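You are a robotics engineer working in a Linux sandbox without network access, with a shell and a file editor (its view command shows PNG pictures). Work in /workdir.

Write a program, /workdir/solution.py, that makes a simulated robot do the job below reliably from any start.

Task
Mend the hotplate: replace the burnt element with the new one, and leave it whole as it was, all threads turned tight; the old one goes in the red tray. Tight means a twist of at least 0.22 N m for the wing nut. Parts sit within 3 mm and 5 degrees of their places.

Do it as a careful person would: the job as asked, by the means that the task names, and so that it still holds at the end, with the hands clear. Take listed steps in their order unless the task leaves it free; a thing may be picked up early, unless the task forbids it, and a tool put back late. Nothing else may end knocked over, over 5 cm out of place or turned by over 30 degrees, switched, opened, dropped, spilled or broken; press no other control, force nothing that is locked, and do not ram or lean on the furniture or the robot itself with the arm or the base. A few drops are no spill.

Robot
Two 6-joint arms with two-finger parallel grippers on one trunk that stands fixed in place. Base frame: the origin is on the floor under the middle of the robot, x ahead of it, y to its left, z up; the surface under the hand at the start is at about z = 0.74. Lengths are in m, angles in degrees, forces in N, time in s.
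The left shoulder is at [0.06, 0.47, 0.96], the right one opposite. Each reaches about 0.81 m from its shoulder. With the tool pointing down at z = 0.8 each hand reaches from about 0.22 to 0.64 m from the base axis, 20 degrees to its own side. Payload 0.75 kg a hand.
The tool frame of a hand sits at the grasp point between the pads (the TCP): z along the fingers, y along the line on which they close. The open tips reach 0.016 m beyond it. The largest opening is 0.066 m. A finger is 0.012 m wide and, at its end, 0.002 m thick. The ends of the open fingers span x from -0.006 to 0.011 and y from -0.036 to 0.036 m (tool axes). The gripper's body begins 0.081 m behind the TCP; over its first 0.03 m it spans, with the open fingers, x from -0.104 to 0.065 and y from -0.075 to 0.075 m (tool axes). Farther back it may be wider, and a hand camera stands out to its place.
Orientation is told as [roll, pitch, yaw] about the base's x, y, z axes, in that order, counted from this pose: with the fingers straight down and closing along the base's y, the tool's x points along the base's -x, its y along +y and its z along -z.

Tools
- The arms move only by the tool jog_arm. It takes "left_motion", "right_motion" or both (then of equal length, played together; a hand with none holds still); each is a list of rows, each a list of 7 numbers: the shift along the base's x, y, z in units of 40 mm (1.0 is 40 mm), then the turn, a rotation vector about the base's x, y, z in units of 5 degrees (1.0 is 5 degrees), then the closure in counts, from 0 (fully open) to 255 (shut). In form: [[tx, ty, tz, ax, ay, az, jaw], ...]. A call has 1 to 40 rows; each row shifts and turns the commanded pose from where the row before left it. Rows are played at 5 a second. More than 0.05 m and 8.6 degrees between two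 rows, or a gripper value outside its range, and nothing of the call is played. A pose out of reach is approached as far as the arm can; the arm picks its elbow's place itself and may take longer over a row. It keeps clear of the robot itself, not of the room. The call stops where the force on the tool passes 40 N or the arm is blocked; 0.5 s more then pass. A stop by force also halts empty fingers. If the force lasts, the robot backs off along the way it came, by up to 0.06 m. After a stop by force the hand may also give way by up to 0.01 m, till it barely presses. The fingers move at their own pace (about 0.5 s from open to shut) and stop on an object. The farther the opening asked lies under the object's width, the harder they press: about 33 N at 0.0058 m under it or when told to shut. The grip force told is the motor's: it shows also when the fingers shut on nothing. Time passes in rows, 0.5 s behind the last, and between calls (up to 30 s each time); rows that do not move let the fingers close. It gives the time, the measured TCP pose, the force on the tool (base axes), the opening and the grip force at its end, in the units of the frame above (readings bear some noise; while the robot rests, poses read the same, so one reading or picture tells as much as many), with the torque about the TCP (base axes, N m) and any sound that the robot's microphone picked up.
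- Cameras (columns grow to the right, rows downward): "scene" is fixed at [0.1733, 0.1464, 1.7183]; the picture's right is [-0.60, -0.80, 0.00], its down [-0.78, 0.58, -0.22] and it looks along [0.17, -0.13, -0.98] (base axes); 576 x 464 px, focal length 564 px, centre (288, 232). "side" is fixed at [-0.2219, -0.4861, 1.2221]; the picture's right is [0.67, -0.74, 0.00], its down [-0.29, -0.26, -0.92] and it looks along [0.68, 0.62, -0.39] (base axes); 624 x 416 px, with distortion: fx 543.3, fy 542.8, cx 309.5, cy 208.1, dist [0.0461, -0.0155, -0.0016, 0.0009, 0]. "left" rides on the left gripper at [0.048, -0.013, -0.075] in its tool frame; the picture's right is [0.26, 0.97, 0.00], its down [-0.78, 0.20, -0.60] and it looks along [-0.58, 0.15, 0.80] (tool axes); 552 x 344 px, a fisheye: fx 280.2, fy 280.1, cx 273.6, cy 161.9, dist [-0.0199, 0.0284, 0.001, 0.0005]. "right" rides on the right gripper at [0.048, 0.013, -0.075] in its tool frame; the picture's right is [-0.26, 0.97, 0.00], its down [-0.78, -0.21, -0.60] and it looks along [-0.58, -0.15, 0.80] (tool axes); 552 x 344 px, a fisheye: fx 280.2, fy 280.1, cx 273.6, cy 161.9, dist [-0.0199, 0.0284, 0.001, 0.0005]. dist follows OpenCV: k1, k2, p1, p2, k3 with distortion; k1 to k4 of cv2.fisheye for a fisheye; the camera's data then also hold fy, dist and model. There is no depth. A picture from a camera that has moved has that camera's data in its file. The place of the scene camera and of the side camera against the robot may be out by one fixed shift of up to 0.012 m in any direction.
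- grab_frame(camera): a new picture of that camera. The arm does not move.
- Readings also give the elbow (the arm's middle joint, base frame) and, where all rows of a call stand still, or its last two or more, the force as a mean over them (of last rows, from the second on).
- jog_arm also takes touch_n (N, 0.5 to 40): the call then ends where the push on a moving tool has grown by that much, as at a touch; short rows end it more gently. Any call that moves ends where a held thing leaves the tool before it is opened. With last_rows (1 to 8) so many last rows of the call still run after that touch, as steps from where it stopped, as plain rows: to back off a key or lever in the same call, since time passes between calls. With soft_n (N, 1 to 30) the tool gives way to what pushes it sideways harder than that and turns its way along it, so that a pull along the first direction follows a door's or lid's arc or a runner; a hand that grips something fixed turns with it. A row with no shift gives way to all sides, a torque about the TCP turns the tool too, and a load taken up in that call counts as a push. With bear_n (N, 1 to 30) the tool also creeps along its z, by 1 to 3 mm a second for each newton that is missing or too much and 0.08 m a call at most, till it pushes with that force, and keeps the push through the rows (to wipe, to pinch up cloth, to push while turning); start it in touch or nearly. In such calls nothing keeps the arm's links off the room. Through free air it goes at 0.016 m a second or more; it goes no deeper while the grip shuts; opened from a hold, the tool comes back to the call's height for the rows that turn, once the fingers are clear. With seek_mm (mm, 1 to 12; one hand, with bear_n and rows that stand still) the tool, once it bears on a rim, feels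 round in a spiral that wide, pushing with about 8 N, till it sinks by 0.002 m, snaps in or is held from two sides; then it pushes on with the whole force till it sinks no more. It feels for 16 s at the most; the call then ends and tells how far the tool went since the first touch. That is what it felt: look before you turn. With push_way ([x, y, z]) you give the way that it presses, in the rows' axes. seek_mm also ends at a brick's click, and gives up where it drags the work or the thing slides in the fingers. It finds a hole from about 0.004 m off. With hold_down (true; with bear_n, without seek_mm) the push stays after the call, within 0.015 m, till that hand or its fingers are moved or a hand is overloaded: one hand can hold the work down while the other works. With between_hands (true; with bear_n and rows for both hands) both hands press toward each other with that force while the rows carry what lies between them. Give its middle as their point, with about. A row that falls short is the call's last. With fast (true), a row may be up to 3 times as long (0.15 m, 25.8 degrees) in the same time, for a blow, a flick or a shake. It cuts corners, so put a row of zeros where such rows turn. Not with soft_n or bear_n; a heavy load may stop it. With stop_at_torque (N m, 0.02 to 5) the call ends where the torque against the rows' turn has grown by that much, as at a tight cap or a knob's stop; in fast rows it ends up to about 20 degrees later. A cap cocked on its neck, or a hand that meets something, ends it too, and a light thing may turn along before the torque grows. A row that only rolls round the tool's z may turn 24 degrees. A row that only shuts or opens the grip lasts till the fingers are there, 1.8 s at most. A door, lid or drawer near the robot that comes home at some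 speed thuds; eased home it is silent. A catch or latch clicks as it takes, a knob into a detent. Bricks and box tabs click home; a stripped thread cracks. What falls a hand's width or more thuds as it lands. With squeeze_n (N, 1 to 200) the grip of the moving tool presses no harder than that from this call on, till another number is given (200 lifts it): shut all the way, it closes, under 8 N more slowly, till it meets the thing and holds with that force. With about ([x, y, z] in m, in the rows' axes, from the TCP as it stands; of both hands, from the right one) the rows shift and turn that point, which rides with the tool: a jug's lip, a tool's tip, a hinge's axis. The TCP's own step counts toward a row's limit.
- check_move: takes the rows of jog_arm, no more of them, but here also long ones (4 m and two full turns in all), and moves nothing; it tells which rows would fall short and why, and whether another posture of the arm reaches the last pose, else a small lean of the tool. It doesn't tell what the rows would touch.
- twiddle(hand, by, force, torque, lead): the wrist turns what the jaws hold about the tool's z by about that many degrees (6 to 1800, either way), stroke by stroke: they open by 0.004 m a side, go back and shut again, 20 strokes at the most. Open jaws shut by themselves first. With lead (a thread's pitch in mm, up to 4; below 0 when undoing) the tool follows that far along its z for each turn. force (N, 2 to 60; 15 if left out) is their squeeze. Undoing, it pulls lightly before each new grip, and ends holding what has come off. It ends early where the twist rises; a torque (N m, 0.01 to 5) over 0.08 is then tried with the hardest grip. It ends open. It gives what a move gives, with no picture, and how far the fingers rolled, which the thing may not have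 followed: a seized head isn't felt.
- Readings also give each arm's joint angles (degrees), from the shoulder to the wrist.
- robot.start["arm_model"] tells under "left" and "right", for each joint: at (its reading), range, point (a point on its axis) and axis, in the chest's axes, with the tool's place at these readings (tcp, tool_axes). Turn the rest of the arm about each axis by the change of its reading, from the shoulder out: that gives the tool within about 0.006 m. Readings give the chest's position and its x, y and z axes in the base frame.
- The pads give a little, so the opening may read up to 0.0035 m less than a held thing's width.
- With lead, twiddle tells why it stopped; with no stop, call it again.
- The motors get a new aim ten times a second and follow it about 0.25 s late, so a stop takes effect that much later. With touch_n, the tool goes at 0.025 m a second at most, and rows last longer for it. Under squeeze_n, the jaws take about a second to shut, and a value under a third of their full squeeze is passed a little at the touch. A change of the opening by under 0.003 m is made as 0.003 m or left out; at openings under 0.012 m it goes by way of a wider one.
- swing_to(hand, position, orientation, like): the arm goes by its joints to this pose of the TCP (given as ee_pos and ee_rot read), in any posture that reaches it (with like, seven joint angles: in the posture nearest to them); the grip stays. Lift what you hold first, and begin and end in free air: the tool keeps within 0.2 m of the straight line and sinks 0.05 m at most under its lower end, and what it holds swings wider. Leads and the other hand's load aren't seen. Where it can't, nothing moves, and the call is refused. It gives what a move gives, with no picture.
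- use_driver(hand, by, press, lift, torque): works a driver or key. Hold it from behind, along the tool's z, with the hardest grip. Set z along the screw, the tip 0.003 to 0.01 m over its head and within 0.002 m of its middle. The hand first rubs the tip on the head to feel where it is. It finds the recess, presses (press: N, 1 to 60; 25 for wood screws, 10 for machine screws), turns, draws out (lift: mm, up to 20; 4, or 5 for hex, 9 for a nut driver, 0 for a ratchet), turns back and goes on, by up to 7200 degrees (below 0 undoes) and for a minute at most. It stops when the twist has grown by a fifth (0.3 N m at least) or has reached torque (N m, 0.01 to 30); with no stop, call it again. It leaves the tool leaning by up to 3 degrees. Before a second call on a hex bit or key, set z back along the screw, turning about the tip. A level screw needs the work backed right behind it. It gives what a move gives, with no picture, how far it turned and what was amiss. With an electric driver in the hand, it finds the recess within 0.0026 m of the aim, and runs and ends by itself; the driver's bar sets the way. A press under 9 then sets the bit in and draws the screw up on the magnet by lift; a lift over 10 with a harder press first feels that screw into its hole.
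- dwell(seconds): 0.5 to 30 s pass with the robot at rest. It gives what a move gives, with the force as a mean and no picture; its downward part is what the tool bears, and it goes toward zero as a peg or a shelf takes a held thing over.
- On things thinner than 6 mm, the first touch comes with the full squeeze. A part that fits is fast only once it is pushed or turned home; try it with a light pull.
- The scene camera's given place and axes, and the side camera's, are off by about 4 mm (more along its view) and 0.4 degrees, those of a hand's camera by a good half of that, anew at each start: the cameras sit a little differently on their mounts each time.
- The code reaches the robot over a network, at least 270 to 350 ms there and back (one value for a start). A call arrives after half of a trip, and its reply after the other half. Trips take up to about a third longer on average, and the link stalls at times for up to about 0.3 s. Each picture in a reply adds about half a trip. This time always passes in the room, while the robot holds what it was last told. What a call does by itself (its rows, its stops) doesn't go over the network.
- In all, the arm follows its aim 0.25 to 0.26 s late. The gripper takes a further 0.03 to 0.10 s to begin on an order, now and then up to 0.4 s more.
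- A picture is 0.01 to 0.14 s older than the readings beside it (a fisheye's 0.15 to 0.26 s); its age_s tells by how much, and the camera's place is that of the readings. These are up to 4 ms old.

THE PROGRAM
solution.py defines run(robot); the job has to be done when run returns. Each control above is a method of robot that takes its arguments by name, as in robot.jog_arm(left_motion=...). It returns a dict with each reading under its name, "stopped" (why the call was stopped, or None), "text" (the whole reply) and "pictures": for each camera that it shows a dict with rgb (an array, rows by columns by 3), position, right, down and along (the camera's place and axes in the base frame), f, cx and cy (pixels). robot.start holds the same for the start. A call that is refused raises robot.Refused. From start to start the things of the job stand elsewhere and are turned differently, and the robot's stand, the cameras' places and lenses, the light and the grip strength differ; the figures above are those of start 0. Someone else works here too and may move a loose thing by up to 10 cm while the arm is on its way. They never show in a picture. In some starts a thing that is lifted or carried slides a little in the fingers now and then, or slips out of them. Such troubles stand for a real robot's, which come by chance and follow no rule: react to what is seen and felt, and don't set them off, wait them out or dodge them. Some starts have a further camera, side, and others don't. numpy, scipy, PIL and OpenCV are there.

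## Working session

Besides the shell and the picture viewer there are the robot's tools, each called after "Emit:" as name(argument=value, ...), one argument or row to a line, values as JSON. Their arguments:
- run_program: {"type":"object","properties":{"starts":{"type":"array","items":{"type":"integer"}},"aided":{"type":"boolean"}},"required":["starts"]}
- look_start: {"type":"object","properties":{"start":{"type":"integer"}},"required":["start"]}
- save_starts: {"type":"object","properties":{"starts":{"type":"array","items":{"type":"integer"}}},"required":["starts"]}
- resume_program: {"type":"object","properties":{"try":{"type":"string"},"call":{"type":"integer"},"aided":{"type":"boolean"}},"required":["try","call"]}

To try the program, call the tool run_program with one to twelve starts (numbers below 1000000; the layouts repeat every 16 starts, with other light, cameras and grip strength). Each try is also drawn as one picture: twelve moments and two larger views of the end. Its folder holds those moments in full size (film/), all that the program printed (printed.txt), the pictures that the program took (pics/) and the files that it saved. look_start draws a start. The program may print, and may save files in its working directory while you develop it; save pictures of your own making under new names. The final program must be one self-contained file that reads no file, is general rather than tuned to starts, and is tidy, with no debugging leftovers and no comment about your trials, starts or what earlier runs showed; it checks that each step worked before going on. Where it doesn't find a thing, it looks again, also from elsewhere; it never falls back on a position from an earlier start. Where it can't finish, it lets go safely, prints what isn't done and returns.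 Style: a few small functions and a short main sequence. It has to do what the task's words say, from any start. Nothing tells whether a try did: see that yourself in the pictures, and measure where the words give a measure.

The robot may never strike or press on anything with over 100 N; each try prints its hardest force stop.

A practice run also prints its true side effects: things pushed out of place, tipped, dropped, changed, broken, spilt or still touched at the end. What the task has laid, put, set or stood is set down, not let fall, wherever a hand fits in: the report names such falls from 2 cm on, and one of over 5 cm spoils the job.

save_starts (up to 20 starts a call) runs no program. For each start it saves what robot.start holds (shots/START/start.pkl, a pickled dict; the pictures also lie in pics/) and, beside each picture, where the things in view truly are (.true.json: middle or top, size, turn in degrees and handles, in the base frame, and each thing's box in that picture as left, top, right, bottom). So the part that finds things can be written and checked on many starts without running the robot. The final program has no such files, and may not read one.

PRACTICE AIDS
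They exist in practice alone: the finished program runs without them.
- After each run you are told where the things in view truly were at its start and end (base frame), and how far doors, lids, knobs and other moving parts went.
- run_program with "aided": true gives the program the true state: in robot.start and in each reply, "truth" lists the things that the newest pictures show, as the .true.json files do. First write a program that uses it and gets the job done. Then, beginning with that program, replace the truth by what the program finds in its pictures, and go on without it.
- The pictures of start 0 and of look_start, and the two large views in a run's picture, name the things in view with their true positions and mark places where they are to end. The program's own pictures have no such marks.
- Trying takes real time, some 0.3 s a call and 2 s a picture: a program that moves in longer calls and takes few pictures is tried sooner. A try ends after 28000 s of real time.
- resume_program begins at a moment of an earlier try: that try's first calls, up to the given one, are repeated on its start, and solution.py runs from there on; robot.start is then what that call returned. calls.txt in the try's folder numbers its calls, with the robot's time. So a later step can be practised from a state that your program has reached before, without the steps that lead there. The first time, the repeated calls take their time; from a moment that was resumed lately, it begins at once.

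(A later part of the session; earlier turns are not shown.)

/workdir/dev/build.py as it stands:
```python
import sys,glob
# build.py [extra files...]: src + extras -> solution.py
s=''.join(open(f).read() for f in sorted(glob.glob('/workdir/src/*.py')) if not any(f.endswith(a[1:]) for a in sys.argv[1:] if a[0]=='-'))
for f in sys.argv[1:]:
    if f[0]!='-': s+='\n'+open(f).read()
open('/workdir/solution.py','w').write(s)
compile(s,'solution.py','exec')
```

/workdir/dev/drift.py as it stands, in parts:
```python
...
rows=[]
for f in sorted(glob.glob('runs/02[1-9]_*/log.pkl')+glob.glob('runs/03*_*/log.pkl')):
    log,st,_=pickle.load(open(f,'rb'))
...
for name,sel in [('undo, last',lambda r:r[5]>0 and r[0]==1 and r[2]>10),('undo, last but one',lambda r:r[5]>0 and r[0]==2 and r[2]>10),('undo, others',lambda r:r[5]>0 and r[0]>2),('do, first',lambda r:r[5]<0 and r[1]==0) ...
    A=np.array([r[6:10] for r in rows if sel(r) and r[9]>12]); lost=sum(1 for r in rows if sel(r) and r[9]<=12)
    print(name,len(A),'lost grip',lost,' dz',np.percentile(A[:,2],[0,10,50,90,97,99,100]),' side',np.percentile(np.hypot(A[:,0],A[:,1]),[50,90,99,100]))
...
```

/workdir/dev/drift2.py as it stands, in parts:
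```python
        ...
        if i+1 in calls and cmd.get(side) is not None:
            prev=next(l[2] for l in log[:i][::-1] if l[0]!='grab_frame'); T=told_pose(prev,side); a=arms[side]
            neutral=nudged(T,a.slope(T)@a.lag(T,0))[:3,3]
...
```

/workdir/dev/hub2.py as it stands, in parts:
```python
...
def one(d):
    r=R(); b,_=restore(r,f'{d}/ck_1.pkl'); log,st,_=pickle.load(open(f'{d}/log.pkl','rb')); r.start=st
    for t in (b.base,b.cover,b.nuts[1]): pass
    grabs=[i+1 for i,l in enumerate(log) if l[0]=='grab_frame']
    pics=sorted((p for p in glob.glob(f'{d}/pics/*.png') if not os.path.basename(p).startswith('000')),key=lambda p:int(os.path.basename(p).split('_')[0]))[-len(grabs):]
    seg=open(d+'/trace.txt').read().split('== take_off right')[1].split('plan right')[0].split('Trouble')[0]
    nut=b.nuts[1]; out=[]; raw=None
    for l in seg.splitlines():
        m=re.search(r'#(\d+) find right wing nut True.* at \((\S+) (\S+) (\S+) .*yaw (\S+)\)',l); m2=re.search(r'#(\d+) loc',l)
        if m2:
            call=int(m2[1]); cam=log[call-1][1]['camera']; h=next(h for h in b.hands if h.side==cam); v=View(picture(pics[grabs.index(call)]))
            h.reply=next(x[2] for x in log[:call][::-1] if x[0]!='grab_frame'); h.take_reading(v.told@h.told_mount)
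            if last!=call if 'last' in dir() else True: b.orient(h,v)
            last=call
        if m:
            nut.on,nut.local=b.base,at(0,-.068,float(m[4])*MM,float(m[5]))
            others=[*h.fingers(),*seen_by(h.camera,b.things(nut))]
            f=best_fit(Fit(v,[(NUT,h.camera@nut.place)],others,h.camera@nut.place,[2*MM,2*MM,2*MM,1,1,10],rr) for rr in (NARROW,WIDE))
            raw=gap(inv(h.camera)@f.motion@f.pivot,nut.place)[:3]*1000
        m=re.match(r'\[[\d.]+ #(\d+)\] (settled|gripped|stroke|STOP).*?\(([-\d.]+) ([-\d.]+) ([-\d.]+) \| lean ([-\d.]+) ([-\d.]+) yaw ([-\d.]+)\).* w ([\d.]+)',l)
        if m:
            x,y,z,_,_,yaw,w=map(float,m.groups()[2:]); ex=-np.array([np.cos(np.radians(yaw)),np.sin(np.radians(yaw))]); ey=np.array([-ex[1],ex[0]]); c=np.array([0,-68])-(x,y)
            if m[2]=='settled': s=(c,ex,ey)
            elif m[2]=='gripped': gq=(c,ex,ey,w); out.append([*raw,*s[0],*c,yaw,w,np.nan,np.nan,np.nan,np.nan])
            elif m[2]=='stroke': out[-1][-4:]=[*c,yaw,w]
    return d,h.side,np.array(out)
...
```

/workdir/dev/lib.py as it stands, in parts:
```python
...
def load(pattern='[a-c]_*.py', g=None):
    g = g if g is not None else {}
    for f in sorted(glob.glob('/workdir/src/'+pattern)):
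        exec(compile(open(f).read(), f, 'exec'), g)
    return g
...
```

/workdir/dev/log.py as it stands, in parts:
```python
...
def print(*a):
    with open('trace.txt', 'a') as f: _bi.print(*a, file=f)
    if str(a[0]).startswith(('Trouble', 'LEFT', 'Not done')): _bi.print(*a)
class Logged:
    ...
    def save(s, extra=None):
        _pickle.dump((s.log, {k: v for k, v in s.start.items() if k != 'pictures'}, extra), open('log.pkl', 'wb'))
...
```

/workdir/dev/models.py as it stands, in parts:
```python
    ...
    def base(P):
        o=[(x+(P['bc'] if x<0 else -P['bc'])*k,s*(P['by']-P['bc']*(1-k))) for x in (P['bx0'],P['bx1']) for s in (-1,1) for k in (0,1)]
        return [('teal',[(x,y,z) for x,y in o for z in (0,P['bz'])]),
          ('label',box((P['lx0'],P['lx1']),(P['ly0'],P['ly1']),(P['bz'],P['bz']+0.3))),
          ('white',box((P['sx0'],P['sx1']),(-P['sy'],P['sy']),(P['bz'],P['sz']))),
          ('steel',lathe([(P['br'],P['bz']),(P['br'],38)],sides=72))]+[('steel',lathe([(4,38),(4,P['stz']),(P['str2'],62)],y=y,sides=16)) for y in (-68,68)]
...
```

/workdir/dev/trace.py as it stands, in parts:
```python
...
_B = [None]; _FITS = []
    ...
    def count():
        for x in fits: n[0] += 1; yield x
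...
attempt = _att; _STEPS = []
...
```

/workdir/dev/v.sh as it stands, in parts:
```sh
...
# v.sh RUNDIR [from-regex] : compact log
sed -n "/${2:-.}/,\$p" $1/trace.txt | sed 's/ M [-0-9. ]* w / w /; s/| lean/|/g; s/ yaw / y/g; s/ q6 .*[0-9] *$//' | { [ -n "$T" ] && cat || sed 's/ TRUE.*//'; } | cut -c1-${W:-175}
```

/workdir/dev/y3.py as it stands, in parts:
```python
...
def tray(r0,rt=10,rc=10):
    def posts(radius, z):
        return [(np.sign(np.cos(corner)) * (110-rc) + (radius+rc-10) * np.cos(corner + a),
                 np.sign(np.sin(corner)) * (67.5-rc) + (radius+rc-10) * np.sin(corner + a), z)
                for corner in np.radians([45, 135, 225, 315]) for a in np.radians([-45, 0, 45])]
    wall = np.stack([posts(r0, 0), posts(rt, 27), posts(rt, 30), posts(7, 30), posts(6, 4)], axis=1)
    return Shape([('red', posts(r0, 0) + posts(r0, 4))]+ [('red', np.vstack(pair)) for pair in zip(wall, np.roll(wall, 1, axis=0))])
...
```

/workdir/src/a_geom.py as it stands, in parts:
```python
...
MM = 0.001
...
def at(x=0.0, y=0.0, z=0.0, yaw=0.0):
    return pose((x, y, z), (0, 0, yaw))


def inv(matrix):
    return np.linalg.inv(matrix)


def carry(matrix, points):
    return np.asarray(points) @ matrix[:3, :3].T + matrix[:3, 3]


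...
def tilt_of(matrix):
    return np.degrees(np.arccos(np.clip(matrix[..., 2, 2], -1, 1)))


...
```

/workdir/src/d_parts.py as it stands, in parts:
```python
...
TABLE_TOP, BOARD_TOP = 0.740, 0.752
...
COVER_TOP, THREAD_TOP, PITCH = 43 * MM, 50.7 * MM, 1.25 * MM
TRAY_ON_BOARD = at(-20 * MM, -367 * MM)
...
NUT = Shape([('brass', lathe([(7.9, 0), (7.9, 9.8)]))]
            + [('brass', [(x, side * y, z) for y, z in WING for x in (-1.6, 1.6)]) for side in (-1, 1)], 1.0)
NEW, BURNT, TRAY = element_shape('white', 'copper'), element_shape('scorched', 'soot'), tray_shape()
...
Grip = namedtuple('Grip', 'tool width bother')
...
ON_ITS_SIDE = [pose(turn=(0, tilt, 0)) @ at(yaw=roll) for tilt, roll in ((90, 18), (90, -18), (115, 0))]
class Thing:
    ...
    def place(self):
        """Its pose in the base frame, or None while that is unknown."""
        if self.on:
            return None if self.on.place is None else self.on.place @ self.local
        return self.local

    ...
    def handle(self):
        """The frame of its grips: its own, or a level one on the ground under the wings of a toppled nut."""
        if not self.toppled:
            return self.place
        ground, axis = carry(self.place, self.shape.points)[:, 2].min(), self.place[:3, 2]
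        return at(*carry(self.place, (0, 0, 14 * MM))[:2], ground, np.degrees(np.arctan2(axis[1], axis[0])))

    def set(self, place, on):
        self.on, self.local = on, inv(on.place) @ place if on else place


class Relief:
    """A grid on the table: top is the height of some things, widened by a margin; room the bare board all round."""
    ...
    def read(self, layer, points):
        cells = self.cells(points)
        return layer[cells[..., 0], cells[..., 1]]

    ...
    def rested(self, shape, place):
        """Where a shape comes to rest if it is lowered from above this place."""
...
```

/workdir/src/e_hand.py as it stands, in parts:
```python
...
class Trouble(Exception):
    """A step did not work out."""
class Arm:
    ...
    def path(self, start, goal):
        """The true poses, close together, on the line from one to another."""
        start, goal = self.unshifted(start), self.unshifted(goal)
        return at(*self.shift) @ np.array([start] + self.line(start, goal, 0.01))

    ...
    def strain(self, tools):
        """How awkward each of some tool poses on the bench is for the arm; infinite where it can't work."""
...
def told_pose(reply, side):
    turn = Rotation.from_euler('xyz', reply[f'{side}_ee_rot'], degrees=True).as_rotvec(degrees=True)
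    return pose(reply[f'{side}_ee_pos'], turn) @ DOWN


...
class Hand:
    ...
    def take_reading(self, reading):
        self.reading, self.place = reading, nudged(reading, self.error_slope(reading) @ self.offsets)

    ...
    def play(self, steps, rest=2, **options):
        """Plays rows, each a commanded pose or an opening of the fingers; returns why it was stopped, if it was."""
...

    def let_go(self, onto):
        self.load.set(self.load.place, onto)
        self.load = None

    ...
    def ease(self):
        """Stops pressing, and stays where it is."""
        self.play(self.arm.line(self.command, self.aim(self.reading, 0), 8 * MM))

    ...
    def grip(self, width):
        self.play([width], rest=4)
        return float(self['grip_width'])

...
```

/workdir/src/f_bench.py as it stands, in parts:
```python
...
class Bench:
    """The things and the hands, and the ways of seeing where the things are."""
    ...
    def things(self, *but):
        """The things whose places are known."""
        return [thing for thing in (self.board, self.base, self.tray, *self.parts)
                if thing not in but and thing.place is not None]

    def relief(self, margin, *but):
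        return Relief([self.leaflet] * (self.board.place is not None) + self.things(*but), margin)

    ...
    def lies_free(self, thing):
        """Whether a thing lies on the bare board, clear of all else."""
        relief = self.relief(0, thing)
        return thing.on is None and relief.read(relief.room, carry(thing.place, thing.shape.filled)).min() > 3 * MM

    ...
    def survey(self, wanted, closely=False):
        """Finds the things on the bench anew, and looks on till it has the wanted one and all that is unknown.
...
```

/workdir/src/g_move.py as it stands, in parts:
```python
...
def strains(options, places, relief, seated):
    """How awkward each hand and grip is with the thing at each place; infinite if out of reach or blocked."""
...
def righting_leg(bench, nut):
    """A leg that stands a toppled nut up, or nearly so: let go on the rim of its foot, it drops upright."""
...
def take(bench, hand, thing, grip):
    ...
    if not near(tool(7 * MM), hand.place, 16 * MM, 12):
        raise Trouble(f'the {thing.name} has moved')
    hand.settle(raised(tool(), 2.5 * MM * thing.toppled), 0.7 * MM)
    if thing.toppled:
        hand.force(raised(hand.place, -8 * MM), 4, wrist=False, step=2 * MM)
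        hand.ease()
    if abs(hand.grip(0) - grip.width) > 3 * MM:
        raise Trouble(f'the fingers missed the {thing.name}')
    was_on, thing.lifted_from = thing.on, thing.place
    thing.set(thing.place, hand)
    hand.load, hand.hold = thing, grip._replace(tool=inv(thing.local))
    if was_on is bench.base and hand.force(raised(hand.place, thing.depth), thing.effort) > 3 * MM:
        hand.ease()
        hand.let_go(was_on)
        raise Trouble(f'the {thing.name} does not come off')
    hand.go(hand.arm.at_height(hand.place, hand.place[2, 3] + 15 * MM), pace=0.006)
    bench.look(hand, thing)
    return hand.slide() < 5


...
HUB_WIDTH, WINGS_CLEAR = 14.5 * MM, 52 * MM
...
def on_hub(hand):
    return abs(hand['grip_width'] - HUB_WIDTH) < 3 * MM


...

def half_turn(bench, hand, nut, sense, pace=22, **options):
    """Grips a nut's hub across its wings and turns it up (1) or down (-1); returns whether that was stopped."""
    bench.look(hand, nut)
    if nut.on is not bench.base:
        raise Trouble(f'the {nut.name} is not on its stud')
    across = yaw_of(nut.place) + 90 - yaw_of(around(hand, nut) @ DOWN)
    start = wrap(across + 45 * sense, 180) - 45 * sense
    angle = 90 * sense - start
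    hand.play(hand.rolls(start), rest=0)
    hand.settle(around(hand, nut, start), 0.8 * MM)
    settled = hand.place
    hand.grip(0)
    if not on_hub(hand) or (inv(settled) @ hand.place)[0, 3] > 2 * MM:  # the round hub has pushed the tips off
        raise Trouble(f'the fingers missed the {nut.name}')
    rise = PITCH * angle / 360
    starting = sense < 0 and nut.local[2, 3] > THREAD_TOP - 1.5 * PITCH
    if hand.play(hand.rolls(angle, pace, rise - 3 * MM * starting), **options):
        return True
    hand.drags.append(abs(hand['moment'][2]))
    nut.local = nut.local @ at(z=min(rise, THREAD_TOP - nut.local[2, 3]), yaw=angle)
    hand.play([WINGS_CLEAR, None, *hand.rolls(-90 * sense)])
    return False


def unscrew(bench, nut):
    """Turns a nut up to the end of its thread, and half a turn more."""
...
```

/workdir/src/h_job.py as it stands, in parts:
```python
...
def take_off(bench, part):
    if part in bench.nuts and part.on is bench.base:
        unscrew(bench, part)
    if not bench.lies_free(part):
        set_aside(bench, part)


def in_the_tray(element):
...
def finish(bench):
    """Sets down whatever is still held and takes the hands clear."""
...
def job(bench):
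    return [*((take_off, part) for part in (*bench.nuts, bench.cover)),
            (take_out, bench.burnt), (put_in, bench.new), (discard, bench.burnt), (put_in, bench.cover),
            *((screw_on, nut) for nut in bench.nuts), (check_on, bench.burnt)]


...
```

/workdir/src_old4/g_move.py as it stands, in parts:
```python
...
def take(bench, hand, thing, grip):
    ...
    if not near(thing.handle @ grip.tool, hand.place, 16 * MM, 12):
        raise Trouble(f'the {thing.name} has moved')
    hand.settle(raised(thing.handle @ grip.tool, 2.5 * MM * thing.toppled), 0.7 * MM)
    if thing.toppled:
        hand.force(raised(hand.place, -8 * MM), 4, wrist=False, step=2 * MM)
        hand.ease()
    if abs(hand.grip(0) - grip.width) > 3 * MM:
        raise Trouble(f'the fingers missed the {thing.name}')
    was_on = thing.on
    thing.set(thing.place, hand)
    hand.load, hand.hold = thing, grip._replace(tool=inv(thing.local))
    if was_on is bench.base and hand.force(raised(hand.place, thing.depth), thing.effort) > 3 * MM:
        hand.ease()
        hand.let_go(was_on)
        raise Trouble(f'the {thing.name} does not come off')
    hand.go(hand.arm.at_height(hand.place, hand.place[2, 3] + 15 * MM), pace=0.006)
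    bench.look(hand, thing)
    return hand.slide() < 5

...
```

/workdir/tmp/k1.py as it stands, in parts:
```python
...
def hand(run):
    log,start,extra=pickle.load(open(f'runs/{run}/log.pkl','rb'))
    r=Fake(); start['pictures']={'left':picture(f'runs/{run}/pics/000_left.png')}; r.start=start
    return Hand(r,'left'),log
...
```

```bash
cd /workdir && cat > dev/fallen.py <<'EOF'
# fallen.py N: toppled nuts around the studs; is there a grip now / at the end of the job, and a whole leg?
import os; os.environ['OMP_NUM_THREADS']=os.environ['OPENBLAS_NUM_THREADS']='1'
import sys; sys.path.insert(0,'/workdir/dev')
from lib import *
import numpy as np, pickle, json, cv2
from multiprocessing import Pool
g=load('*.py'); globals().update(g); cv2.setNumThreads(1)
if len(sys.argv)>2: exec(sys.argv[2],g); globals().update(g)
class R: pass
def layout(s):
    r=R(); r.start=pickle.load(open(f'shots/{s}/start.pkl','rb')); b=Bench(r); rng=np.random.default_rng(s); out=[]
    T={t['name']:t for t in json.load(open(f'shots/{s}/pics/000_scene.true.json'))['things']}
    c=T['repair board']['centre']; H=at(c[0]+.04,c[1],.752)
    b.base.set(H,None); b.board.set(H,None); b.tray.set(H@TRAY_ON_BOARD,None)
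    e=T['new element']; lying=b.relief(0,b.new).rested(NEW,at(*e['centre'][:2],.8,e['yaw']+90)@at(.031))
    nut=b.nuts[1]; b.nuts[0].set(H@at(-.07,.30),None)
    while len(out)<int(sys.argv[1]):
        side=rng.choice([-1,1]); xy=np.array([0,side*.068])+rng.uniform(.02,.12)*(lambda a:np.array([np.sin(a),side*np.cos(a)]))(rng.normal(0,.8))
        b.new.set(lying,None)
        p=Relief(b.things(nut,b.new)).rested(NUT,H@at(*xy,0,rng.uniform(0,360))@ON_ITS_SIDE[rng.integers(3)])
        low=carry(p,NUT.points)[:,2]
        if low.max()>BOARD_TOP+.032 or tilt_of(p)<60 or abs(tilt_of(p)-100)>25 or low.min()<BOARD_TOP-.002: continue
        if abs(abs(p[2,1])-.15)>.25: continue
        nut.set(p,None); res=[]
        for late in (0,1):
            if late: b.new.on,b.new.local=b.base,at()
            rel=b.relief(3*MM,nut); opts=[(h,k) for h in b.hands for k in g['SIDE_GRIPS']]
            reach=any(np.isfinite(h.arm.strain((nut.handle@k.tool)[None]))[0] for h,k in opts)
            st=strains(opts,nut.handle[None],rel,False)
            res.append(np.isfinite(st).any())
        leg=res[1] and righting_leg(b,nut) is not None
        out.append((s,side,*xy,reach,*res,leg,low.min()>BOARD_TOP+.004))
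    return out
A=np.array(sum(Pool(2).map(layout,range(16)),[]),float); np.save('tmp/fallen.npy',A)
for name,sel in (('all',A[:,1]!=0),('left',A[:,1]>0),('right',A[:,1]<0),('on base plate',A[:,8]>0),('board, |y|<125',(A[:,8]==0)&(abs(A[:,3])<.125)),('board, |y|>125',(A[:,8]==0)&(abs(A[:,3])>=.125))):
    print(f'{name:16s} n {sel.sum():4d} in reach {A[sel,4].mean():.2f} grip now {A[sel,5].mean():.2f} grip late {A[sel,6].mean():.2f} leg late {A[sel,7].mean():.2f}')
EOF
time python3 dev/fallen.py 16
```

```text
all              n  256 in reach 0.95 grip now 0.52 grip late 0.61 leg late 0.61
left             n  130 in reach 1.00 grip now 0.68 grip late 0.68 leg late 0.68
right            n  126 in reach 0.90 grip now 0.34 grip late 0.53 leg late 0.52
on base plate    n   23 in reach 0.91 grip now 0.35 grip late 0.39 leg late 0.39
board, |y|<125   n  101 in reach 0.93 grip now 0.29 grip late 0.35 leg late 0.34
board, |y|>125   n  132 in reach 0.97 grip now 0.72 grip late 0.85 leg late 0.85
real	1m42.259s
user	2m52.287s
sys	0m15.844s
```

```bash
cd /workdir && echo "whole tries with this design:"; ls -d runs/01[89]_* runs/02[0-9]_* runs/03[0-8]_* | wc -l; cat runs/01[89]_*/printed.txt runs/02[0-9]_*/printed.txt runs/03[0-8]_*/printed.txt | grep Trouble | sed 's/left wing/wing/; s/right wing/wing/' | sort | uniq -c | sort -rn | head -24; grep -l "nut slipped" runs/*/printed.txt; echo; cat runs/028_start219/printed.txt runs/034_start427/printed.txt; d=runs/034_start427; ls $d/pics | grep scene.png | sort -n | tr '\n' ' '; ls runs/028_start219/pics | grep scene.png | sort -n | tr '\n' ' '
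```

```text
whole tries with this design:
163
     72 Trouble: the left camera does not see the burnt element.
     32 Trouble: test: cannot put.
     19 Trouble: a pose is out of reach.
     17 Trouble: no hand can bring the wing nut to its place.
     16 Trouble: no hand can bring the new element to its place.
     14 Trouble: the wing nut does not come off.
     11 Trouble: the cover slipped out of the fingers.
      8 Trouble: the left camera does not see the cover.
      8 Trouble: the cover does not go onto its seat.
      7 Trouble: the new element slipped out of the fingers.
      7 Trouble: the left hand does not get to its place.
      5 Trouble: the wing nut has moved.
      4 Trouble: the burnt element slipped out of the fingers.
      3 Trouble: the right camera does not see the new element.
      3 Trouble: the left camera does not see the wing nut.
      3 Trouble: the fingers missed the wing nut.
      2 Trouble: the wing nut is not tight on the cover.
      2 Trouble: the wing nut does not turn.
      2 Trouble: the right hand was held up: stopped in row 5 (right hand): the force on the tool passed its limit at 44 N (the readings are from after the stop); the commanded pose is now the measured one.
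      2 Trouble: the right camera does not see the wing nut.
      2 Trouble: the new element does not sit right.
      1 Trouble: the wing nut slipped out of the fingers.
      1 Trouble: the tray is not where it was.
      1 Trouble: the right hand was held up: stopped in row 9 (right hand): the force on the tool passed its limit at 43 N (the readings are from after the stop); the commanded pose is now the measured one.
runs/034_start427/printed.txt

Trouble: the right camera does not see the right wing nut.
Trouble: the right hand does not get to its place.
Trouble: no hand can bring the right wing nut to its place.
Trouble: the cover slipped out of the fingers.
Trouble: the right wing nut slipped out of the fingers.
Trouble: the right camera does not see the right wing nut.
000_scene.png 011_scene.png 488_scene.png 705_scene.png 717_scene.png 871_scene.png 000_scene.png 011_scene.png 729_scene.png 761_scene.png 775_scene.png 943_scene.png 
```

```bash
cd /workdir && python3 - <<'EOF'
def sub(path, old, new):
    s=open(path).read(); assert s.count(old)==1,(path,old,s.count(old)); open(path,'w').write(s.replace(old,new))
sub('src/e_hand.py','''        """Stops pressing, and stays where it is."""
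''','''        """Stops pressing, and stays where it is; friction holds the shoulder without any bias."""
        self.bias[1] = 0
''')
sub('src/e_hand.py','''    def let_go(self, onto):
''','''    def take_hold(self, thing, place, grip):
        """Notes that a thing, now at place, rides with the hand."""
        thing.set(place, self)
        thing.lifted_from, self.load, self.hold = place, thing, grip._replace(tool=inv(thing.local))

    def let_go(self, onto):
''')
sub('src/g_move.py','''    was_on, thing.lifted_from = thing.on, thing.place
    thing.set(thing.place, hand)
    hand.load, hand.hold = thing, grip._replace(tool=inv(thing.local))
''','''    was_on = thing.on
    hand.take_hold(thing, thing.place, grip)
''')
import glob
f=[p for p in glob.glob('src/*.py') if 'def half_turn' in open(p).read()][0]
sub(f,'''    rise = PITCH * angle / 360
    starting = sense < 0 and nut.local[2, 3] > THREAD_TOP - 1.5 * PITCH
    if hand.play(hand.rolls(angle, pace, rise - 3 * MM * starting), **options):
        return True
''','''    hand.ease()  # while the wrist rolls, the arm creeps to wherever it is still being pulled
    held, rise = inv(hand.place) @ nut.place, PITCH * angle / 360
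    at_top = nut.local[2, 3] > THREAD_TOP - 1.5 * PITCH
    stopped = hand.play(hand.rolls(angle, pace, rise - 3 * MM * (at_top and sense < 0)), **options)
    if at_top and on_hub(hand) and hand.place[2, 3] > settled[2, 3] + 5 * MM:
        hand.take_hold(nut, hand.place @ held, Grip(None, HUB_WIDTH, 0))
        raise Trouble(f'the {nut.name} has come up with the fingers')
    if stopped:
        return True
''')
sub('src/h_job.py','''        unscrew(bench, part)
    if not bench.lies_free(part):
''','''        unscrew(bench, part)
    elif part in bench.nuts and part.on is None and part.place[2, 3] < BOARD_TOP + 25 * MM:
        return  # a nut that has fallen beside the hotplate is easier to get at once the elements are out of its way
    if not bench.lies_free(part):
''')
EOF
diff -r src src_old7; sed -n 1,40p src/e_hand.py | grep -n "class Arm" -A22
cat > dev/t_rise.py <<'EOF'


# ---- development only: lifts the hand in the stroke after the thread's end
UPTO = 2
def _ht(bench, hand, nut, sense, *a, _f=half_turn, **k):
    if sense > 0 and nut.local[2, 3] > THREAD_TOP - 0.1 * MM:
        def rolls(angle, pace=22, rise=0.0, _r=hand.rolls): return _r(angle, pace, rise + (0.022 if nut is bench.nuts[1] else 0.016) * (rise > 0))
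        hand.rolls = rolls
    try: return _f(bench, hand, nut, sense, *a, **k)
    finally: hand.__dict__.pop('rolls', None)
half_turn = _ht
EOF
python3 dev/build.py dev/log.py dev/trace.py dev/t_rise.py
```

```text
diff -r src/e_hand.py src_old7/e_hand.py
233,237d232
<     def take_hold(self, thing, place, grip):
<         """Notes that a thing, now at place, rides with the hand."""
<         thing.set(place, self)
<         thing.lifted_from, self.load, self.hold = place, thing, grip._replace(tool=inv(thing.local))
< 
299,300c294
<         """Stops pressing, and stays where it is; friction holds the shoulder without any bias."""
<         self.bias[1] = 0
---
>         """Stops pressing, and stays where it is."""
diff -r src/g_move.py src_old7/g_move.py
102,103c102,104
<     was_on = thing.on
<     hand.take_hold(thing, thing.place, grip)
---
>     was_on, thing.lifted_from = thing.on, thing.place
>     thing.set(thing.place, hand)
>     hand.load, hand.hold = thing, grip._replace(tool=inv(thing.local))
232,239c233,235
<     hand.ease()  # while the wrist rolls, the arm creeps to wherever it is still being pulled
<     held, rise = inv(hand.place) @ nut.place, PITCH * angle / 360
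<     at_top = nut.local[2, 3] > THREAD_TOP - 1.5 * PITCH
<     stopped = hand.play(hand.rolls(angle, pace, rise - 3 * MM * (at_top and sense < 0)), **options)
<     if at_top and on_hub(hand) and hand.place[2, 3] > settled[2, 3] + 5 * MM:
<         hand.take_hold(nut, hand.place @ held, Grip(None, HUB_WIDTH, 0))
<         raise Trouble(f'the {nut.name} has come up with the fingers')
<     if stopped:
---
>     rise = PITCH * angle / 360
>     starting = sense < 0 and nut.local[2, 3] > THREAD_TOP - 1.5 * PITCH
>     if hand.play(hand.rolls(angle, pace, rise - 3 * MM * starting), **options):
diff -r src/h_job.py src_old7/h_job.py
8,9d7
<     elif part in bench.nuts and part.on is None and part.place[2, 3] < BOARD_TOP + 25 * MM:
<         return  # a nut that has fallen beside the hotplate is easier to get at once the elements are out of its way
17:class Arm:
18-    """The geometry of one arm. Its joints are worked out in the frame of its readings; true poses lie a shift away."""
19-
20-    def __init__(self, start, side):
21-        model = start['arm_model'][side]
22-        chest = pose(start['chest position'])
23-        chest[:3, :3] = np.transpose(start['chest axes'])
24-        self.zero, self.limits = np.array(model['at'])[JOINTS], np.array(model['range'])[JOINTS]
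25-        self.axes = unit(np.array(model['axis'])[JOINTS] @ chest[:3, :3].T)
26-        self.points = carry(chest, np.array(model['point'])[JOINTS])
27-        self.rest = told_pose(start, side)
28-        self.shift, self.wrist_in_tool = np.zeros(3), np.append(carry(inv(self.rest), self.points[4]), 1)
29-        self.roll_sign = np.sign(self.axes[5] @ self.rest[:3, 2])
30-
31-    @property
32-    def shoulder(self):
33-        return self.points[1] + self.shift
34-
35-    def unshifted(self, tool):
36-        return at(*-self.shift) @ tool
37-
38-    def chain(self, joints):
39-        """Tool pose at these joint angles, and how it shifts and turns for each degree of each joint."""
```

Emit:
run_program(
  starts=[617,500],
  aided=true,
)

```text
start 617: the program ran to its end; ended at 820 s after 429 calls; force stops 0; side effects: none; picture: runs/040_start617/film.png
truly, at the start (base frame, m): new element middle [0.439, -0.14, 0.774], turned -90.0 degrees; plate cover middle [0.44, 0.08, 0.808], turned -90.0 degrees; wing nut middle [0.44, 0.148, 0.806], turned -90.0 degrees; wing nut middle [0.44, 0.012, 0.806], turned -90.0 degrees; burnt element middle [0.409, 0.08, 0.788], turned -90.0 degrees; hot tray top [0.42, -0.287, 0.756], turned -90.0 degrees; hotplate middle [0.42, 0.08, 0.783], turned -90.0 degrees; repair board middle [0.4, 0.08, 0.754], turned -90.0 degrees; red tray middle [0.42, -0.287, 0.767], turned -90.0 degrees
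truly, at the end (base frame, m): new element middle [0.439, -0.14, 0.774], turned -90.0 degrees; plate cover middle [0.44, 0.08, 0.808], turned -90.0 degrees; wing nut middle [0.376, 0.452, 0.763], turned -91.0 degrees; wing nut middle [0.44, 0.012, 0.814], turned 32.0 degrees; burnt element middle [0.409, 0.08, 0.788], turned -90.0 degrees; hot tray top [0.42, -0.287, 0.756], turned -90.0 degrees; red tray middle [0.42, -0.287, 0.767], turned -90.0 degrees; hotplate middle [0.42, 0.08, 0.783], turned -90.0 degrees; repair board middle [0.4, 0.08, 0.754], turned -90.0 degrees
Trouble: the left wing nut has come up with the fingers.
Trouble: jog_arm was refused: row 1 steps farther than a row can; nothing moved.
Trouble: jog_arm was refused: row 1 steps farther than a row can; nothing moved.
Trouble: jog_arm was refused: row 1 steps farther than a row can; nothing moved.
Trouble: jog_arm was refused: row 1 steps farther than a row can; nothing moved.
Trouble: jog_arm was refused: row 1 steps farther than a row can; nothing moved.
Trouble: jog_arm was refused: row 1 steps farther than a row can; nothing moved.
Trouble: jog_arm was refused: row 1 steps farther than a row can; nothing moved.
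Trouble: jog_arm was refused: row 1 steps farther than a row can; nothing moved.
LEFT UNDONE [('take_off', 'right wing nut')] real 831s cpu 22s

start 500: the program ran to its end; ended at 769 s after 401 calls; force stops 0; side effects: none; picture: runs/040_start500/film.png
truly, at the start (base frame, m): new element middle [0.389, -0.09, 0.774], turned -90.0 degrees; plate cover middle [0.39, 0.13, 0.808], turned -90.0 degrees; wing nut middle [0.39, 0.198, 0.806], turned -90.0 degrees; wing nut middle [0.39, 0.062, 0.806], turned -90.0 degrees; burnt element middle [0.359, 0.13, 0.788], turned -90.0 degrees; hot tray top [0.37, -0.237, 0.756], turned -90.0 degrees; hotplate middle [0.37, 0.13, 0.783], turned -90.0 degrees; red tray middle [0.37, -0.237, 0.767], turned -90.0 degrees; repair board middle [0.35, 0.13, 0.754], turned -90.0 degrees; hotplate leaflet middle [0.67, 0.124, 0.873], turned -93.0 degrees
truly, at the end (base frame, m): new element middle [0.389, -0.09, 0.774], turned -90.0 degrees; plate cover middle [0.389, 0.13, 0.808], turned -90.0 degrees; wing nut middle [0.345, 0.501, 0.763], turned -91.0 degrees; wing nut middle [0.39, 0.062, 0.814], turned 41.0 degrees; burnt element middle [0.358, 0.13, 0.788], turned -90.0 degrees; hot tray top [0.37, -0.237, 0.756], turned -90.0 degrees; red tray middle [0.37, -0.237, 0.767], turned -90.0 degrees; hotplate middle [0.369, 0.13, 0.783], turned -90.0 degrees; repair board middle [0.35, 0.13, 0.754], turned -90.0 degrees
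Trouble: the left wing nut has come up with the fingers.
Trouble: jog_arm was refused: row 1 steps farther than a row can; nothing moved.
Trouble: jog_arm was refused: row 1 steps farther than a row can; nothing moved.
Trouble: jog_arm was refused: row 1 steps farther than a row can; nothing moved.
Trouble: jog_arm was refused: row 1 steps farther than a row can; nothing moved.
Trouble: jog_arm was refused: row 1 steps farther than a row can; nothing moved.
Trouble: jog_arm was refused: row 1 steps farther than a row can; nothing moved.
Trouble: jog_arm was refused: row 1 steps farther than a row can; nothing moved.
Trouble: jog_arm was refused: row 1 steps farther than a row can; nothing moved.
LEFT UNDONE [('take_off', 'right wing nut')] real 804s cpu 36s
```

Emit:
save_starts(
  starts=[617],
)

```text
shots/617: start.pkl, pics/000_scene.true.json, pics/000_right.true.json, pics/000_left.true.json, pics/000_side.true.json
```

```bash
cd /workdir
grep -n "come up" -B3 -A14 runs/040_start617/trace.txt | sed 's/ M [-0-9. ]* w / w /; s/| lean/|/g; s/ yaw / y/g' | cut -c1-235; echo ...; grep -n "refused" -m1 -B4 runs/040_start617/trace.txt | sed 's/ M [-0-9. ]* w / w /; s/| lean/|/g; s/ yaw / y/g' | cut -c1-200
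sed -i "s#glob.glob('runs/02\[1-9\]_\*/log.pkl')+glob.glob('runs/03\*_\*/log.pkl')#glob.glob(__import__('sys').argv[1]+'/log.pkl')#" dev/drift.py
sed -i "s#prev=next(l\[2\] for l in log\[:i\]\[::-1\] if l\[0\]!='grab_frame')#prev=next(l[2] for l in log[:i][::-1] if l[0]!='grab_frame')#; s#A=np.array(\[r\[6:10\] for r in rows if sel(r) and r\[9\]>12\]);#A=np.array([r[6:10] for r in rows if sel(r) and r[9]>12] or [[0]*4]);#" dev/drift.py
python3 dev/drift.py 'runs/040_*' | head -9; python3 dev/drift2.py 2>&1 | grep -A5 "on thread"
```

```text
85-[225.1 #115] settled 0 miss -0.1 0.2 -1.1 0.1 0.2 -1.0 (-0.9 66.7 71.6 | -0.2 0.1 y-131.2) F -2.8 1.9 -1.3 w 51.8 q6 -90.8 
86-[227.2 #116] gripped (-0.8 66.8 71.9 | -0.3 -0.1 y-132.0) F -3.8 3.8 0.0 w 14.8 q6 -91.5 
87-[231.7 #118] stroke (-1.0 68.1 77.0 | -0.1 -0.5 y49.2) F 4.9 -3.3 -6.0 w 14.8 q6 89.8 
88:Trouble: the left wing nut has come up with the fingers.
89-[233.8 #119] left go miss 0.3 -0.7 3.6 -0.1 0.1 -0.1 (-1.2 68.8 103.4 | -0.2 -0.6 y49.3) F -1.5 1.5 -6.2 w 14.8 q6 90.0 
90-[237.7 #120] left go miss -1.7 0.7 -0.4 0.4 0.3 0.2 (-156.9 375.4 190.4 | -0.3 0.4 y-0.1) F 10.1 -0.4 -0.3 w 14.8 q6 1.8 
91-     #121 find hotplate True 0.90/604/n1 d -0.1 0.1 0.0 0.0 0.0 0.1 at (427.9 74.9 752.0 | 0.0 0.0 y-0.0) on None TRUE [([0.42, 0.08, 0.783], -90.0, 0)]
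92-     #121 find tray True 0.84/657/n1 d -0.0 -0.0 0.0 0.0 0.0 0.0 at (-17.0 -366.2 0.0 | 0.0 0.0 y0.1) on None TRUE [([0.42, -0.287, 0.767], -90.0, 0)]
93-     #121 find board True 0.90/249/n1 d 0.7 0.2 0.0 0.0 0.0 -0.2 at (3.4 -0.6 0.0 | 0.0 0.0 y-0.1) on None TRUE [([0.4, 0.08, 0.754], -90.0, 0)]
94-     #121 find new element True 0.92/814/n1 d 0.0 -0.0 0.1 0.1 -0.0 -0.0 at (32.0 -220.7 -13.1 | 1.0 1.0 y0.1) on None TRUE [([0.439, -0.14, 0.774], -90.0, 0)]
95-  plan left wing nut left w14 cost 2.2 from (-156.2 375.5 190.4 | -0.3 0.4 y-0.2) to (-65.9 370.7 21.4 | -0.0 0.3 y90.1) last True 0.9s
96-[243.7 #122] left go miss -0.3 0.0 -0.5 0.0 0.6 -0.0 (-65.6 370.7 48.0 | -0.7 0.3 y90.1) F -8.2 0.7 3.0 w 14.8 q6 92.2 
97-[245.1 #123] left go miss -0.1 0.1 -1.4 0.0 0.5 -0.0 (-65.8 370.6 46.7 | -0.6 0.3 y90.1) F -7.6 0.8 2.7 w 14.8 q6 92.2 
98-     #124 held left wing nut slide 1.7 0.70/113/n18 off -1.0 -0.1 -1.2 2.0 1.1 0.1 at (-65.6 369.2 26.6 | -2.2 1.0 y-0.1) TRUE [([0.373, 0.453, 0.789], -90.0, 2), ([0.44, 0.012, 0.806], -90.0, 0)]
99-[248.3 #125] left go miss -0.0 0.2 -0.8 0.3 0.7 -0.1 (-65.8 369.4 28.0 | 1.2 -0.6 y90.2) F -8.4 1.2 4.1 w 14.8 q6 94.1 
100-     #126 held left wing nut slide 1.8 0.59/111/n18 off -0.9 -0.1 -1.4 2.0 1.7 -0.1 at (-65.6 367.8 8.2 | -0.6 0.8 y0.1) TRUE [([0.374, 0.452, 0.77], -90.0, 0), ([0.44, 0.012, 0.806], -90.0, 0)]
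101-[250.9 #127] settled 1 miss -0.8 0.5 -0.3 0.9 0.6 -0.3 (-65.1 369.1 25.2 | 1.4 -0.6 y90.3) F -9.1 0.1 2.7 w 14.8 q6 94.1 
102-[255.3 #130] forced 3 left 6.1 (-64.3 369.4 21.0 | 1.3 -1.4 y89.7) F -7.2 1.3 9.9 w 14.8 q6 95.4 
...
176-     #257 loc left hotplate 0.83/191/n1 d -0.1 0.0 -0.2 0.0 0.0 -0.0
177-     #257 find right wing nut True 0.82/130/n1 d 0.0 0.0 -0.0 0.0 0.0 -0.1 at (0.0 -68.0 50.7 | 0.0 0.0 y128.7) on hotplate TRUE [([0.376, 0.452, 0.763], -91.0, 0), ([0.44, 0.012, 0.814], 39.0, 0)
178-[508.8 #261] settled 3 miss -0.9 0.4 -0.5 0.2 0.3 -0.9 (-0.6 -69.0 71.0 | -2.2 2.5 y-140.4) F 15.3 -19.1 -2.6 w 51.8 q6 -89.5 
179-[510.9 #262] gripped (-1.1 -68.1 71.4 | -2.1 2.3 y-140.3) F 1.3 -1.9 0.4 w 14.8 q6 -89.5 
180:Trouble: jog_arm was refused: row 1 steps farther than a row can; nothing moved.
undo, last 4 lost grip 0  dz [0.2 0.4 2.9 7.2 7.9 8.1 8.2]  side [2.7 3.2 3.3 3.3]
undo, last but one 4 lost grip 0  dz [0.3 0.3 0.5 0.5 0.5 0.5 0.5]  side [1.7 3.7 4.3 4.3]
undo, others 46 lost grip 0  dz [0.  0.  0.5 0.8 0.9 1.  1. ]  side [2.  4.5 5.4 5.7]
do, first 1 lost grip 0  dz [0. 0. 0. 0. 0. 0. 0.]  side [0. 0. 0. 0.]
do, others 1 lost grip 0  dz [0. 0. 0. 0. 0. 0. 0.]  side [0. 0. 0. 0.]
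(1, 13, 14, '040_start500', 121) [180.4   2.    2.1   8.2  14.7   0.   -0.3  -8.8]
(1, 13, 14, '040_start617', 118) [180.4   0.    0.8   4.9  14.8   0.    0.7  -6. ]
(13, 1, 14, '040_start500', 34) [202.1   3.1   3.1   1.   14.7   0.    0.3  -0.4]
(3, 11, 14, '040_start500', 106) [180.3   2.3   2.    0.9  14.7   0.   -3.7  -1.6]
on thread, undo 46 command above neutral: pct [-5.  -3.  -0.2  0.3  0.9  0.9]
     -6.. -2 n    7 dz med   0.1 min   0.0 max   0.8  side med 0.4 max 1.9 narrow 0.00
     -2..  2 n   39 dz med   0.5 min   0.0 max   1.0  side med 2.9 max 5.7 narrow 0.10
Traceback (most recent call last):
  File "/workdir/dev/drift2.py", line 26, in <module>
    B=A[sel]; print(name,len(B),'command above neutral: pct',np.percentile(B[:,6],[0,10,50,90,99,100]))
```

```bash
cd /workdir && cat > dev/t_fallen.py <<'EOF'


# ---- development only: goes on from the state in which 038_start617 gave up
def run(robot):
    now = robot.start
    robot = Logged(robot); robot.start = _pickle.load(open('/workdir/shots/617/start.pkl', 'rb'))
    b = _B[0] = Bench(robot)
    for h in b.hands:
        h.reply = now; h.take_reading(told_pose(now, h.side)); h.command = h.reading
    for n in b.nuts: n.on = n.local = None
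    b.nuts[0].set(at(0.44, 0.267, BOARD_TOP), None)
    b.nuts[1].set(at(0.484, -0.07, BOARD_TOP), None)
    try:
        b.survey(b.nuts[1])
        steps = job(b)[1:]
        while steps and attempt(b, *steps[0]): steps.pop(0)
        finish(b); print('LEFT UNDONE', [(s.__name__, t.name) for s, t in steps])
    finally: robot.save()
EOF
python3 dev/build.py dev/log.py dev/trace.py dev/t_fallen.py
```

```text
(no output)
```

Emit:
resume_program(
  try="038_start617",
  call=296,
  aided=true,
)

```text
start 617: the program ran to its end; ended at 1775 s after 625 calls; force stops 0; side effects: none; picture: runs/042_start617/film.png
truly, at the start (base frame, m): new element middle [0.439, -0.14, 0.774], turned -90.0 degrees; plate cover middle [0.44, 0.08, 0.808], turned -90.0 degrees; wing nut middle [0.44, 0.148, 0.806], turned -90.0 degrees; wing nut middle [0.44, 0.012, 0.806], turned -90.0 degrees; burnt element middle [0.409, 0.08, 0.788], turned -90.0 degrees; hot tray top [0.42, -0.287, 0.756], turned -90.0 degrees; hotplate middle [0.42, 0.08, 0.783], turned -90.0 degrees; repair board middle [0.4, 0.08, 0.754], turned -90.0 degrees; red tray middle [0.42, -0.287, 0.767], turned -90.0 degrees
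truly, at the end (base frame, m): new element middle [0.408, 0.081, 0.788], turned -90.0 degrees; plate cover middle [0.439, 0.082, 0.808], turned -89.0 degrees; wing nut middle [0.439, 0.149, 0.806], turned -114.0 degrees; wing nut middle [0.44, 0.013, 0.806], turned 10.0 degrees; burnt element middle [0.42, -0.286, 0.768], turned 90.0 degrees; hot tray top [0.42, -0.286, 0.756], turned -90.0 degrees; red tray middle [0.42, -0.286, 0.767], turned -90.0 degrees; hotplate middle [0.419, 0.081, 0.783], turned -90.0 degrees; repair board middle [0.4, 0.081, 0.754], turned -90.0 degrees
Trouble: no hand can bring the right wing nut to its place.
LEFT UNDONE []
```

```bash
cd /workdir
f=runs/042_start617/trace.txt; sed -n '/== screw_on right/,$p' $f | grep -v "loc \|go miss\|settled\|stroke" | head -34 | sed 's/ M [-0-9. ]* w / w /; s/| lean/|/g; s/ yaw / y/g; s/TRUE.*\], -114.0, 0), /T /' | cut -c1-200; grep -n "tightened" $f | cut -c1-190; python3 dev/drift.py 'runs/042_*' | sed -n 4,5p; python3 dev/build.py && md5sum solution.py && awk 'length>120' solution.py | wc -l && python3 -m pyflakes solution.py 2>&1 | head; timeout 400 python3 dev/mock.py 78 1 2>&1 | tail -5 | cut -c1-200
```

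```text
== screw_on right wing nut  real 881s cpu 36s
  plan right wing nut right w36 cost 49.1 from (28.4 -147.5 20.6 | -1.6 -2.5 y57.9) to (-59.4 -150.5 16.4 | -3.0 -0.0 y0.0) last False 1.1s
     #387 find right wing nut True 0.95/138/n1 d 3.3 -1.8 -8.8 24.5 18.9 6.8 at (34.5 -144.7 15.3 | 31.9 36.6 y-141.5) on None T ([0.467, -0.071, 0.759], 137.0, 117)]
  plan right wing nut right w36 cost 52.1 from (31.7 -148.0 17.9 | -2.0 -2.3 y48.9) to (-59.6 -152.5 16.4 | -2.9 0.8 y-15.0) last False 1.1s
     #390 find right wing nut True 0.86/139/n1 d -2.4 1.1 -0.8 5.5 7.7 2.5 at (32.2 -143.6 14.5 | 34.4 35.1 y-123.7) on None T ([0.467, -0.071, 0.759], 137.0, 117)]
     #392 find right wing nut True 0.77/128/n1 d 0.2 0.4 -2.0 -3.3 3.8 1.0 at (32.3 -143.2 12.5 | 35.6 37.3 y-120.0) on None T ([0.467, -0.071, 0.759], 137.0, 117)]
[1351.4 #399] forced 5 left 4.2 (29.7 -146.7 14.8 | -1.9 -1.9 y46.3) F 2.9 2.5 13.6 w 54.0 q6 -0.2 
[1355.6 #401] gripped (29.3 -145.8 16.4 | -1.6 -2.0 y46.3) F -7.1 -6.3 0.6 w 36.8 q6 -0.3 
     #403 held right wing nut slide 1.3 0.73/137/n1 off -1.0 0.5 0.3 -0.2 1.3 0.1 at (32.8 -142.5 26.7 | 36.1 37.8 y-118.6) T ([0.467, -0.07, 0.774], 137.0, 117)]
     #406 held right wing nut slide 1.7 0.70/137/n1 off -1.2 0.3 0.9 1.6 0.4 0.8 at (-55.2 -152.0 39.6 | 46.3 -12.5 y152.0) T ([0.377, -0.072, 0.787], 69.0, 125)]
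     #408 held right wing nut slide 1.5 0.69/131/n18 off -1.1 0.4 0.6 1.9 0.6 0.9 at (-55.8 -150.1 25.2 | 46.8 -13.0 y155.1) T ([0.377, -0.07, 0.772], 70.0, 124)]
[1375.0 #413] forced 4 left 5.4 (-59.7 -150.3 18.0 | -6.7 10.3 y-18.7) F -2.2 -4.2 9.3 w 36.8 q6 82.1 
     #417 find right wing nut True 0.71/141/n1 d -1.1 1.6 0.7 8.3 -2.3 0.1 at (-56.5 -152.0 14.6 | 45.7 -16.9 y168.4) on None T ([0.377, -0.072, 0.759], 71.0, 117)]
  plan right wing nut right w36 cost 39.8 from (-73.6 -145.7 18.0 | -39.9 14.8 y-20.3) to (-105.8 -246.6 22.0 | 15.9 36.4 y61.8) last False 1.2s
     #421 find right wing nut True 0.82/102/n1 d 2.0 -3.1 -5.3 -2.2 6.8 -3.1 at (-54.6 -155.1 9.3 | 48.0 -18.4 y157.9) on None T ([0.377, -0.072, 0.759], 71.0, 117)]
     #423 find right wing nut True 0.74/100/n1 d 2.1 -0.3 -0.5 1.7 2.7 0.6 at (-52.5 -155.4 8.8 | 49.3 -18.6 y159.9) on None T ([0.377, -0.072, 0.759], 71.0, 117)]
[1404.3 #430] forced 4 left 5.7 (-67.9 -147.6 15.5 | -40.4 14.9 y-20.6) F 0.4 3.0 11.2 w 53.8 q6 126.5 
[1408.5 #432] gripped (-67.4 -147.5 15.7 | -40.4 14.8 y-20.9) F 0.1 2.8 0.3 w 36.8 q6 126.7 
     #434 held right wing nut slide 1.8 0.85/131/n1 off -0.0 1.9 -0.2 -1.1 -3.1 0.7 at (-52.1 -152.6 25.2 | 48.1 -17.7 y163.0) T ([0.379, -0.071, 0.775], 70.0, 115)]
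     #437 held right wing nut slide 2.0 0.85/131/n1 off 0.2 2.0 -0.5 -1.0 -3.1 0.8 at (-104.8 -251.5 29.8 | -14.2 -24.9 y-120.4) T ([0.33, -0.176, 0.792], 150.0, 29)]
     #439 held right wing nut slide 2.0 0.85/131/n1 off 0.1 2.0 -0.5 -0.8 -3.1 0.8 at (-102.3 -250.1 14.4 | -14.9 -25.3 y-120.4) T ([0.331, -0.175, 0.775], 150.0, 29)]
[1432.0 #446] forced 5 left 5.0 (-103.5 -244.8 20.7 | 16.6 30.3 y60.8) F -5.6 -7.7 13.0 w 36.8 q6 -6.5 
     #450 find right wing nut True 0.93/137/n2 d 1.5 3.1 -1.2 -26.9 12.6 -0.0 at (-105.4 -247.4 2.8 | -2.3 0.9 y-119.4) on None T ([0.331, -0.168, 0.763], 150.0, 0)]
  plan right wing nut right w37 cost 5.6 from (-106.3 -247.1 24.8 | -2.3 0.9 y60.6) to (-146.9 -130.5 22.0 | -0.0 0.0 y-15.0) last False 1.2s
     #453 find right wing nut True 0.90/134/n1 d 0.8 0.2 -0.4 0.5 2.1 -1.2 at (-104.6 -247.3 2.4 | -0.2 0.4 y-120.6) on None T ([0.331, -0.168, 0.763], 150.0, 0)]
     #455 find right wing nut True 0.86/132/n1 d -0.1 -0.4 -0.5 -0.1 0.2 0.2 at (-104.6 -247.7 1.9 | 0.0 0.6 y-120.4) on None T ([0.331, -0.168, 0.763], 150.0, 0)]
[1454.9 #459] gripped (-104.6 -248.0 23.4 | 0.5 1.3 y59.8) F -1.4 -2.0 3.5 w 36.8 q6 -9.1 
     #461 held right wing nut slide 0.5 0.73/130/n1 off 0.3 -0.3 0.1 -0.4 -0.0 -0.6 at (-105.7 -249.6 13.9 | 1.0 0.7 y-119.8) T ([0.331, -0.17, 0.775], 150.0, 1)]
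     #464 held right wing nut slide 0.8 0.81/130/n1 off 0.1 -0.4 0.4 -0.9 0.5 -1.1 at (-148.5 -133.2 21.1 | 0.4 -0.1 y165.2) T ([0.291, -0.052, 0.786], 75.0, 1)]
     #466 held right wing nut slide 0.8 0.75/130/n1 off 0.1 -0.5 0.6 -1.0 0.6 -1.1 at (-146.6 -131.8 6.1 | 0.0 0.1 y165.0) T ([0.293, -0.051, 0.771], 75.0, 1)]
[1473.3 #471] forced 5 left 2.9 (-146.4 -129.7 20.0 | 0.3 0.7 y-15.9) F 1.2 0.6 12.1 w 36.8 q6 78.7 
     #475 find right wing nut True 0.94/130/n1 d -0.1 0.7 -1.4 0.3 0.7 -0.8 at (-147.1 -129.8 -1.4 | 0.7 -0.3 y164.2) on None T ([0.293, -0.05, 0.763], 75.0, 0)]
  plan right wing nut left w37 cost 2.5 from (-147.4 -129.7 20.6 | -3.2 0.8 y-15.8) to (-0.4 -67.6 72.7 | -2.8 2.8 y-45.0) last True 0.1s
     #479 find right wing nut True 0.98/120/n1 d -0.5 0.4 -1.7 2.2 -1.5 0.4 at (-147.6 -129.4 -3.1 | -0.8 -2.5 y164.7) on None T ([0.293, -0.05, 0.763], 75.0, 0)]
304:[1311.7 #379] tightened True in 7 (-0.4 67.7 63.5 | lean 0.3 0.1 yaw -144.5) F 0.3 -0.3 0.1 M 0.18 -0.06 0.57 w 14.4 q6 -104.2 
492:[1760.4 #618] tightened True in 7 (0.8 -69.7 64.6 | lean -0.5 2.5 yaw -28.3) F -2.6 0.6 0.2 M 0.11 0.03 0.61 w 15.2 q6 22.3 
a39fca9e847a9afea243074690a01fa8  solution.py
0
python3.13: No module named pyflakes
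jobs 16Traceback (most recent call last):
  File "/workdir/dev/drift.py", line 10, in <module>
    prev=next(l[2] for l in log[:i][::-1] if l[0]!='grab_frame')
StopIteration
```

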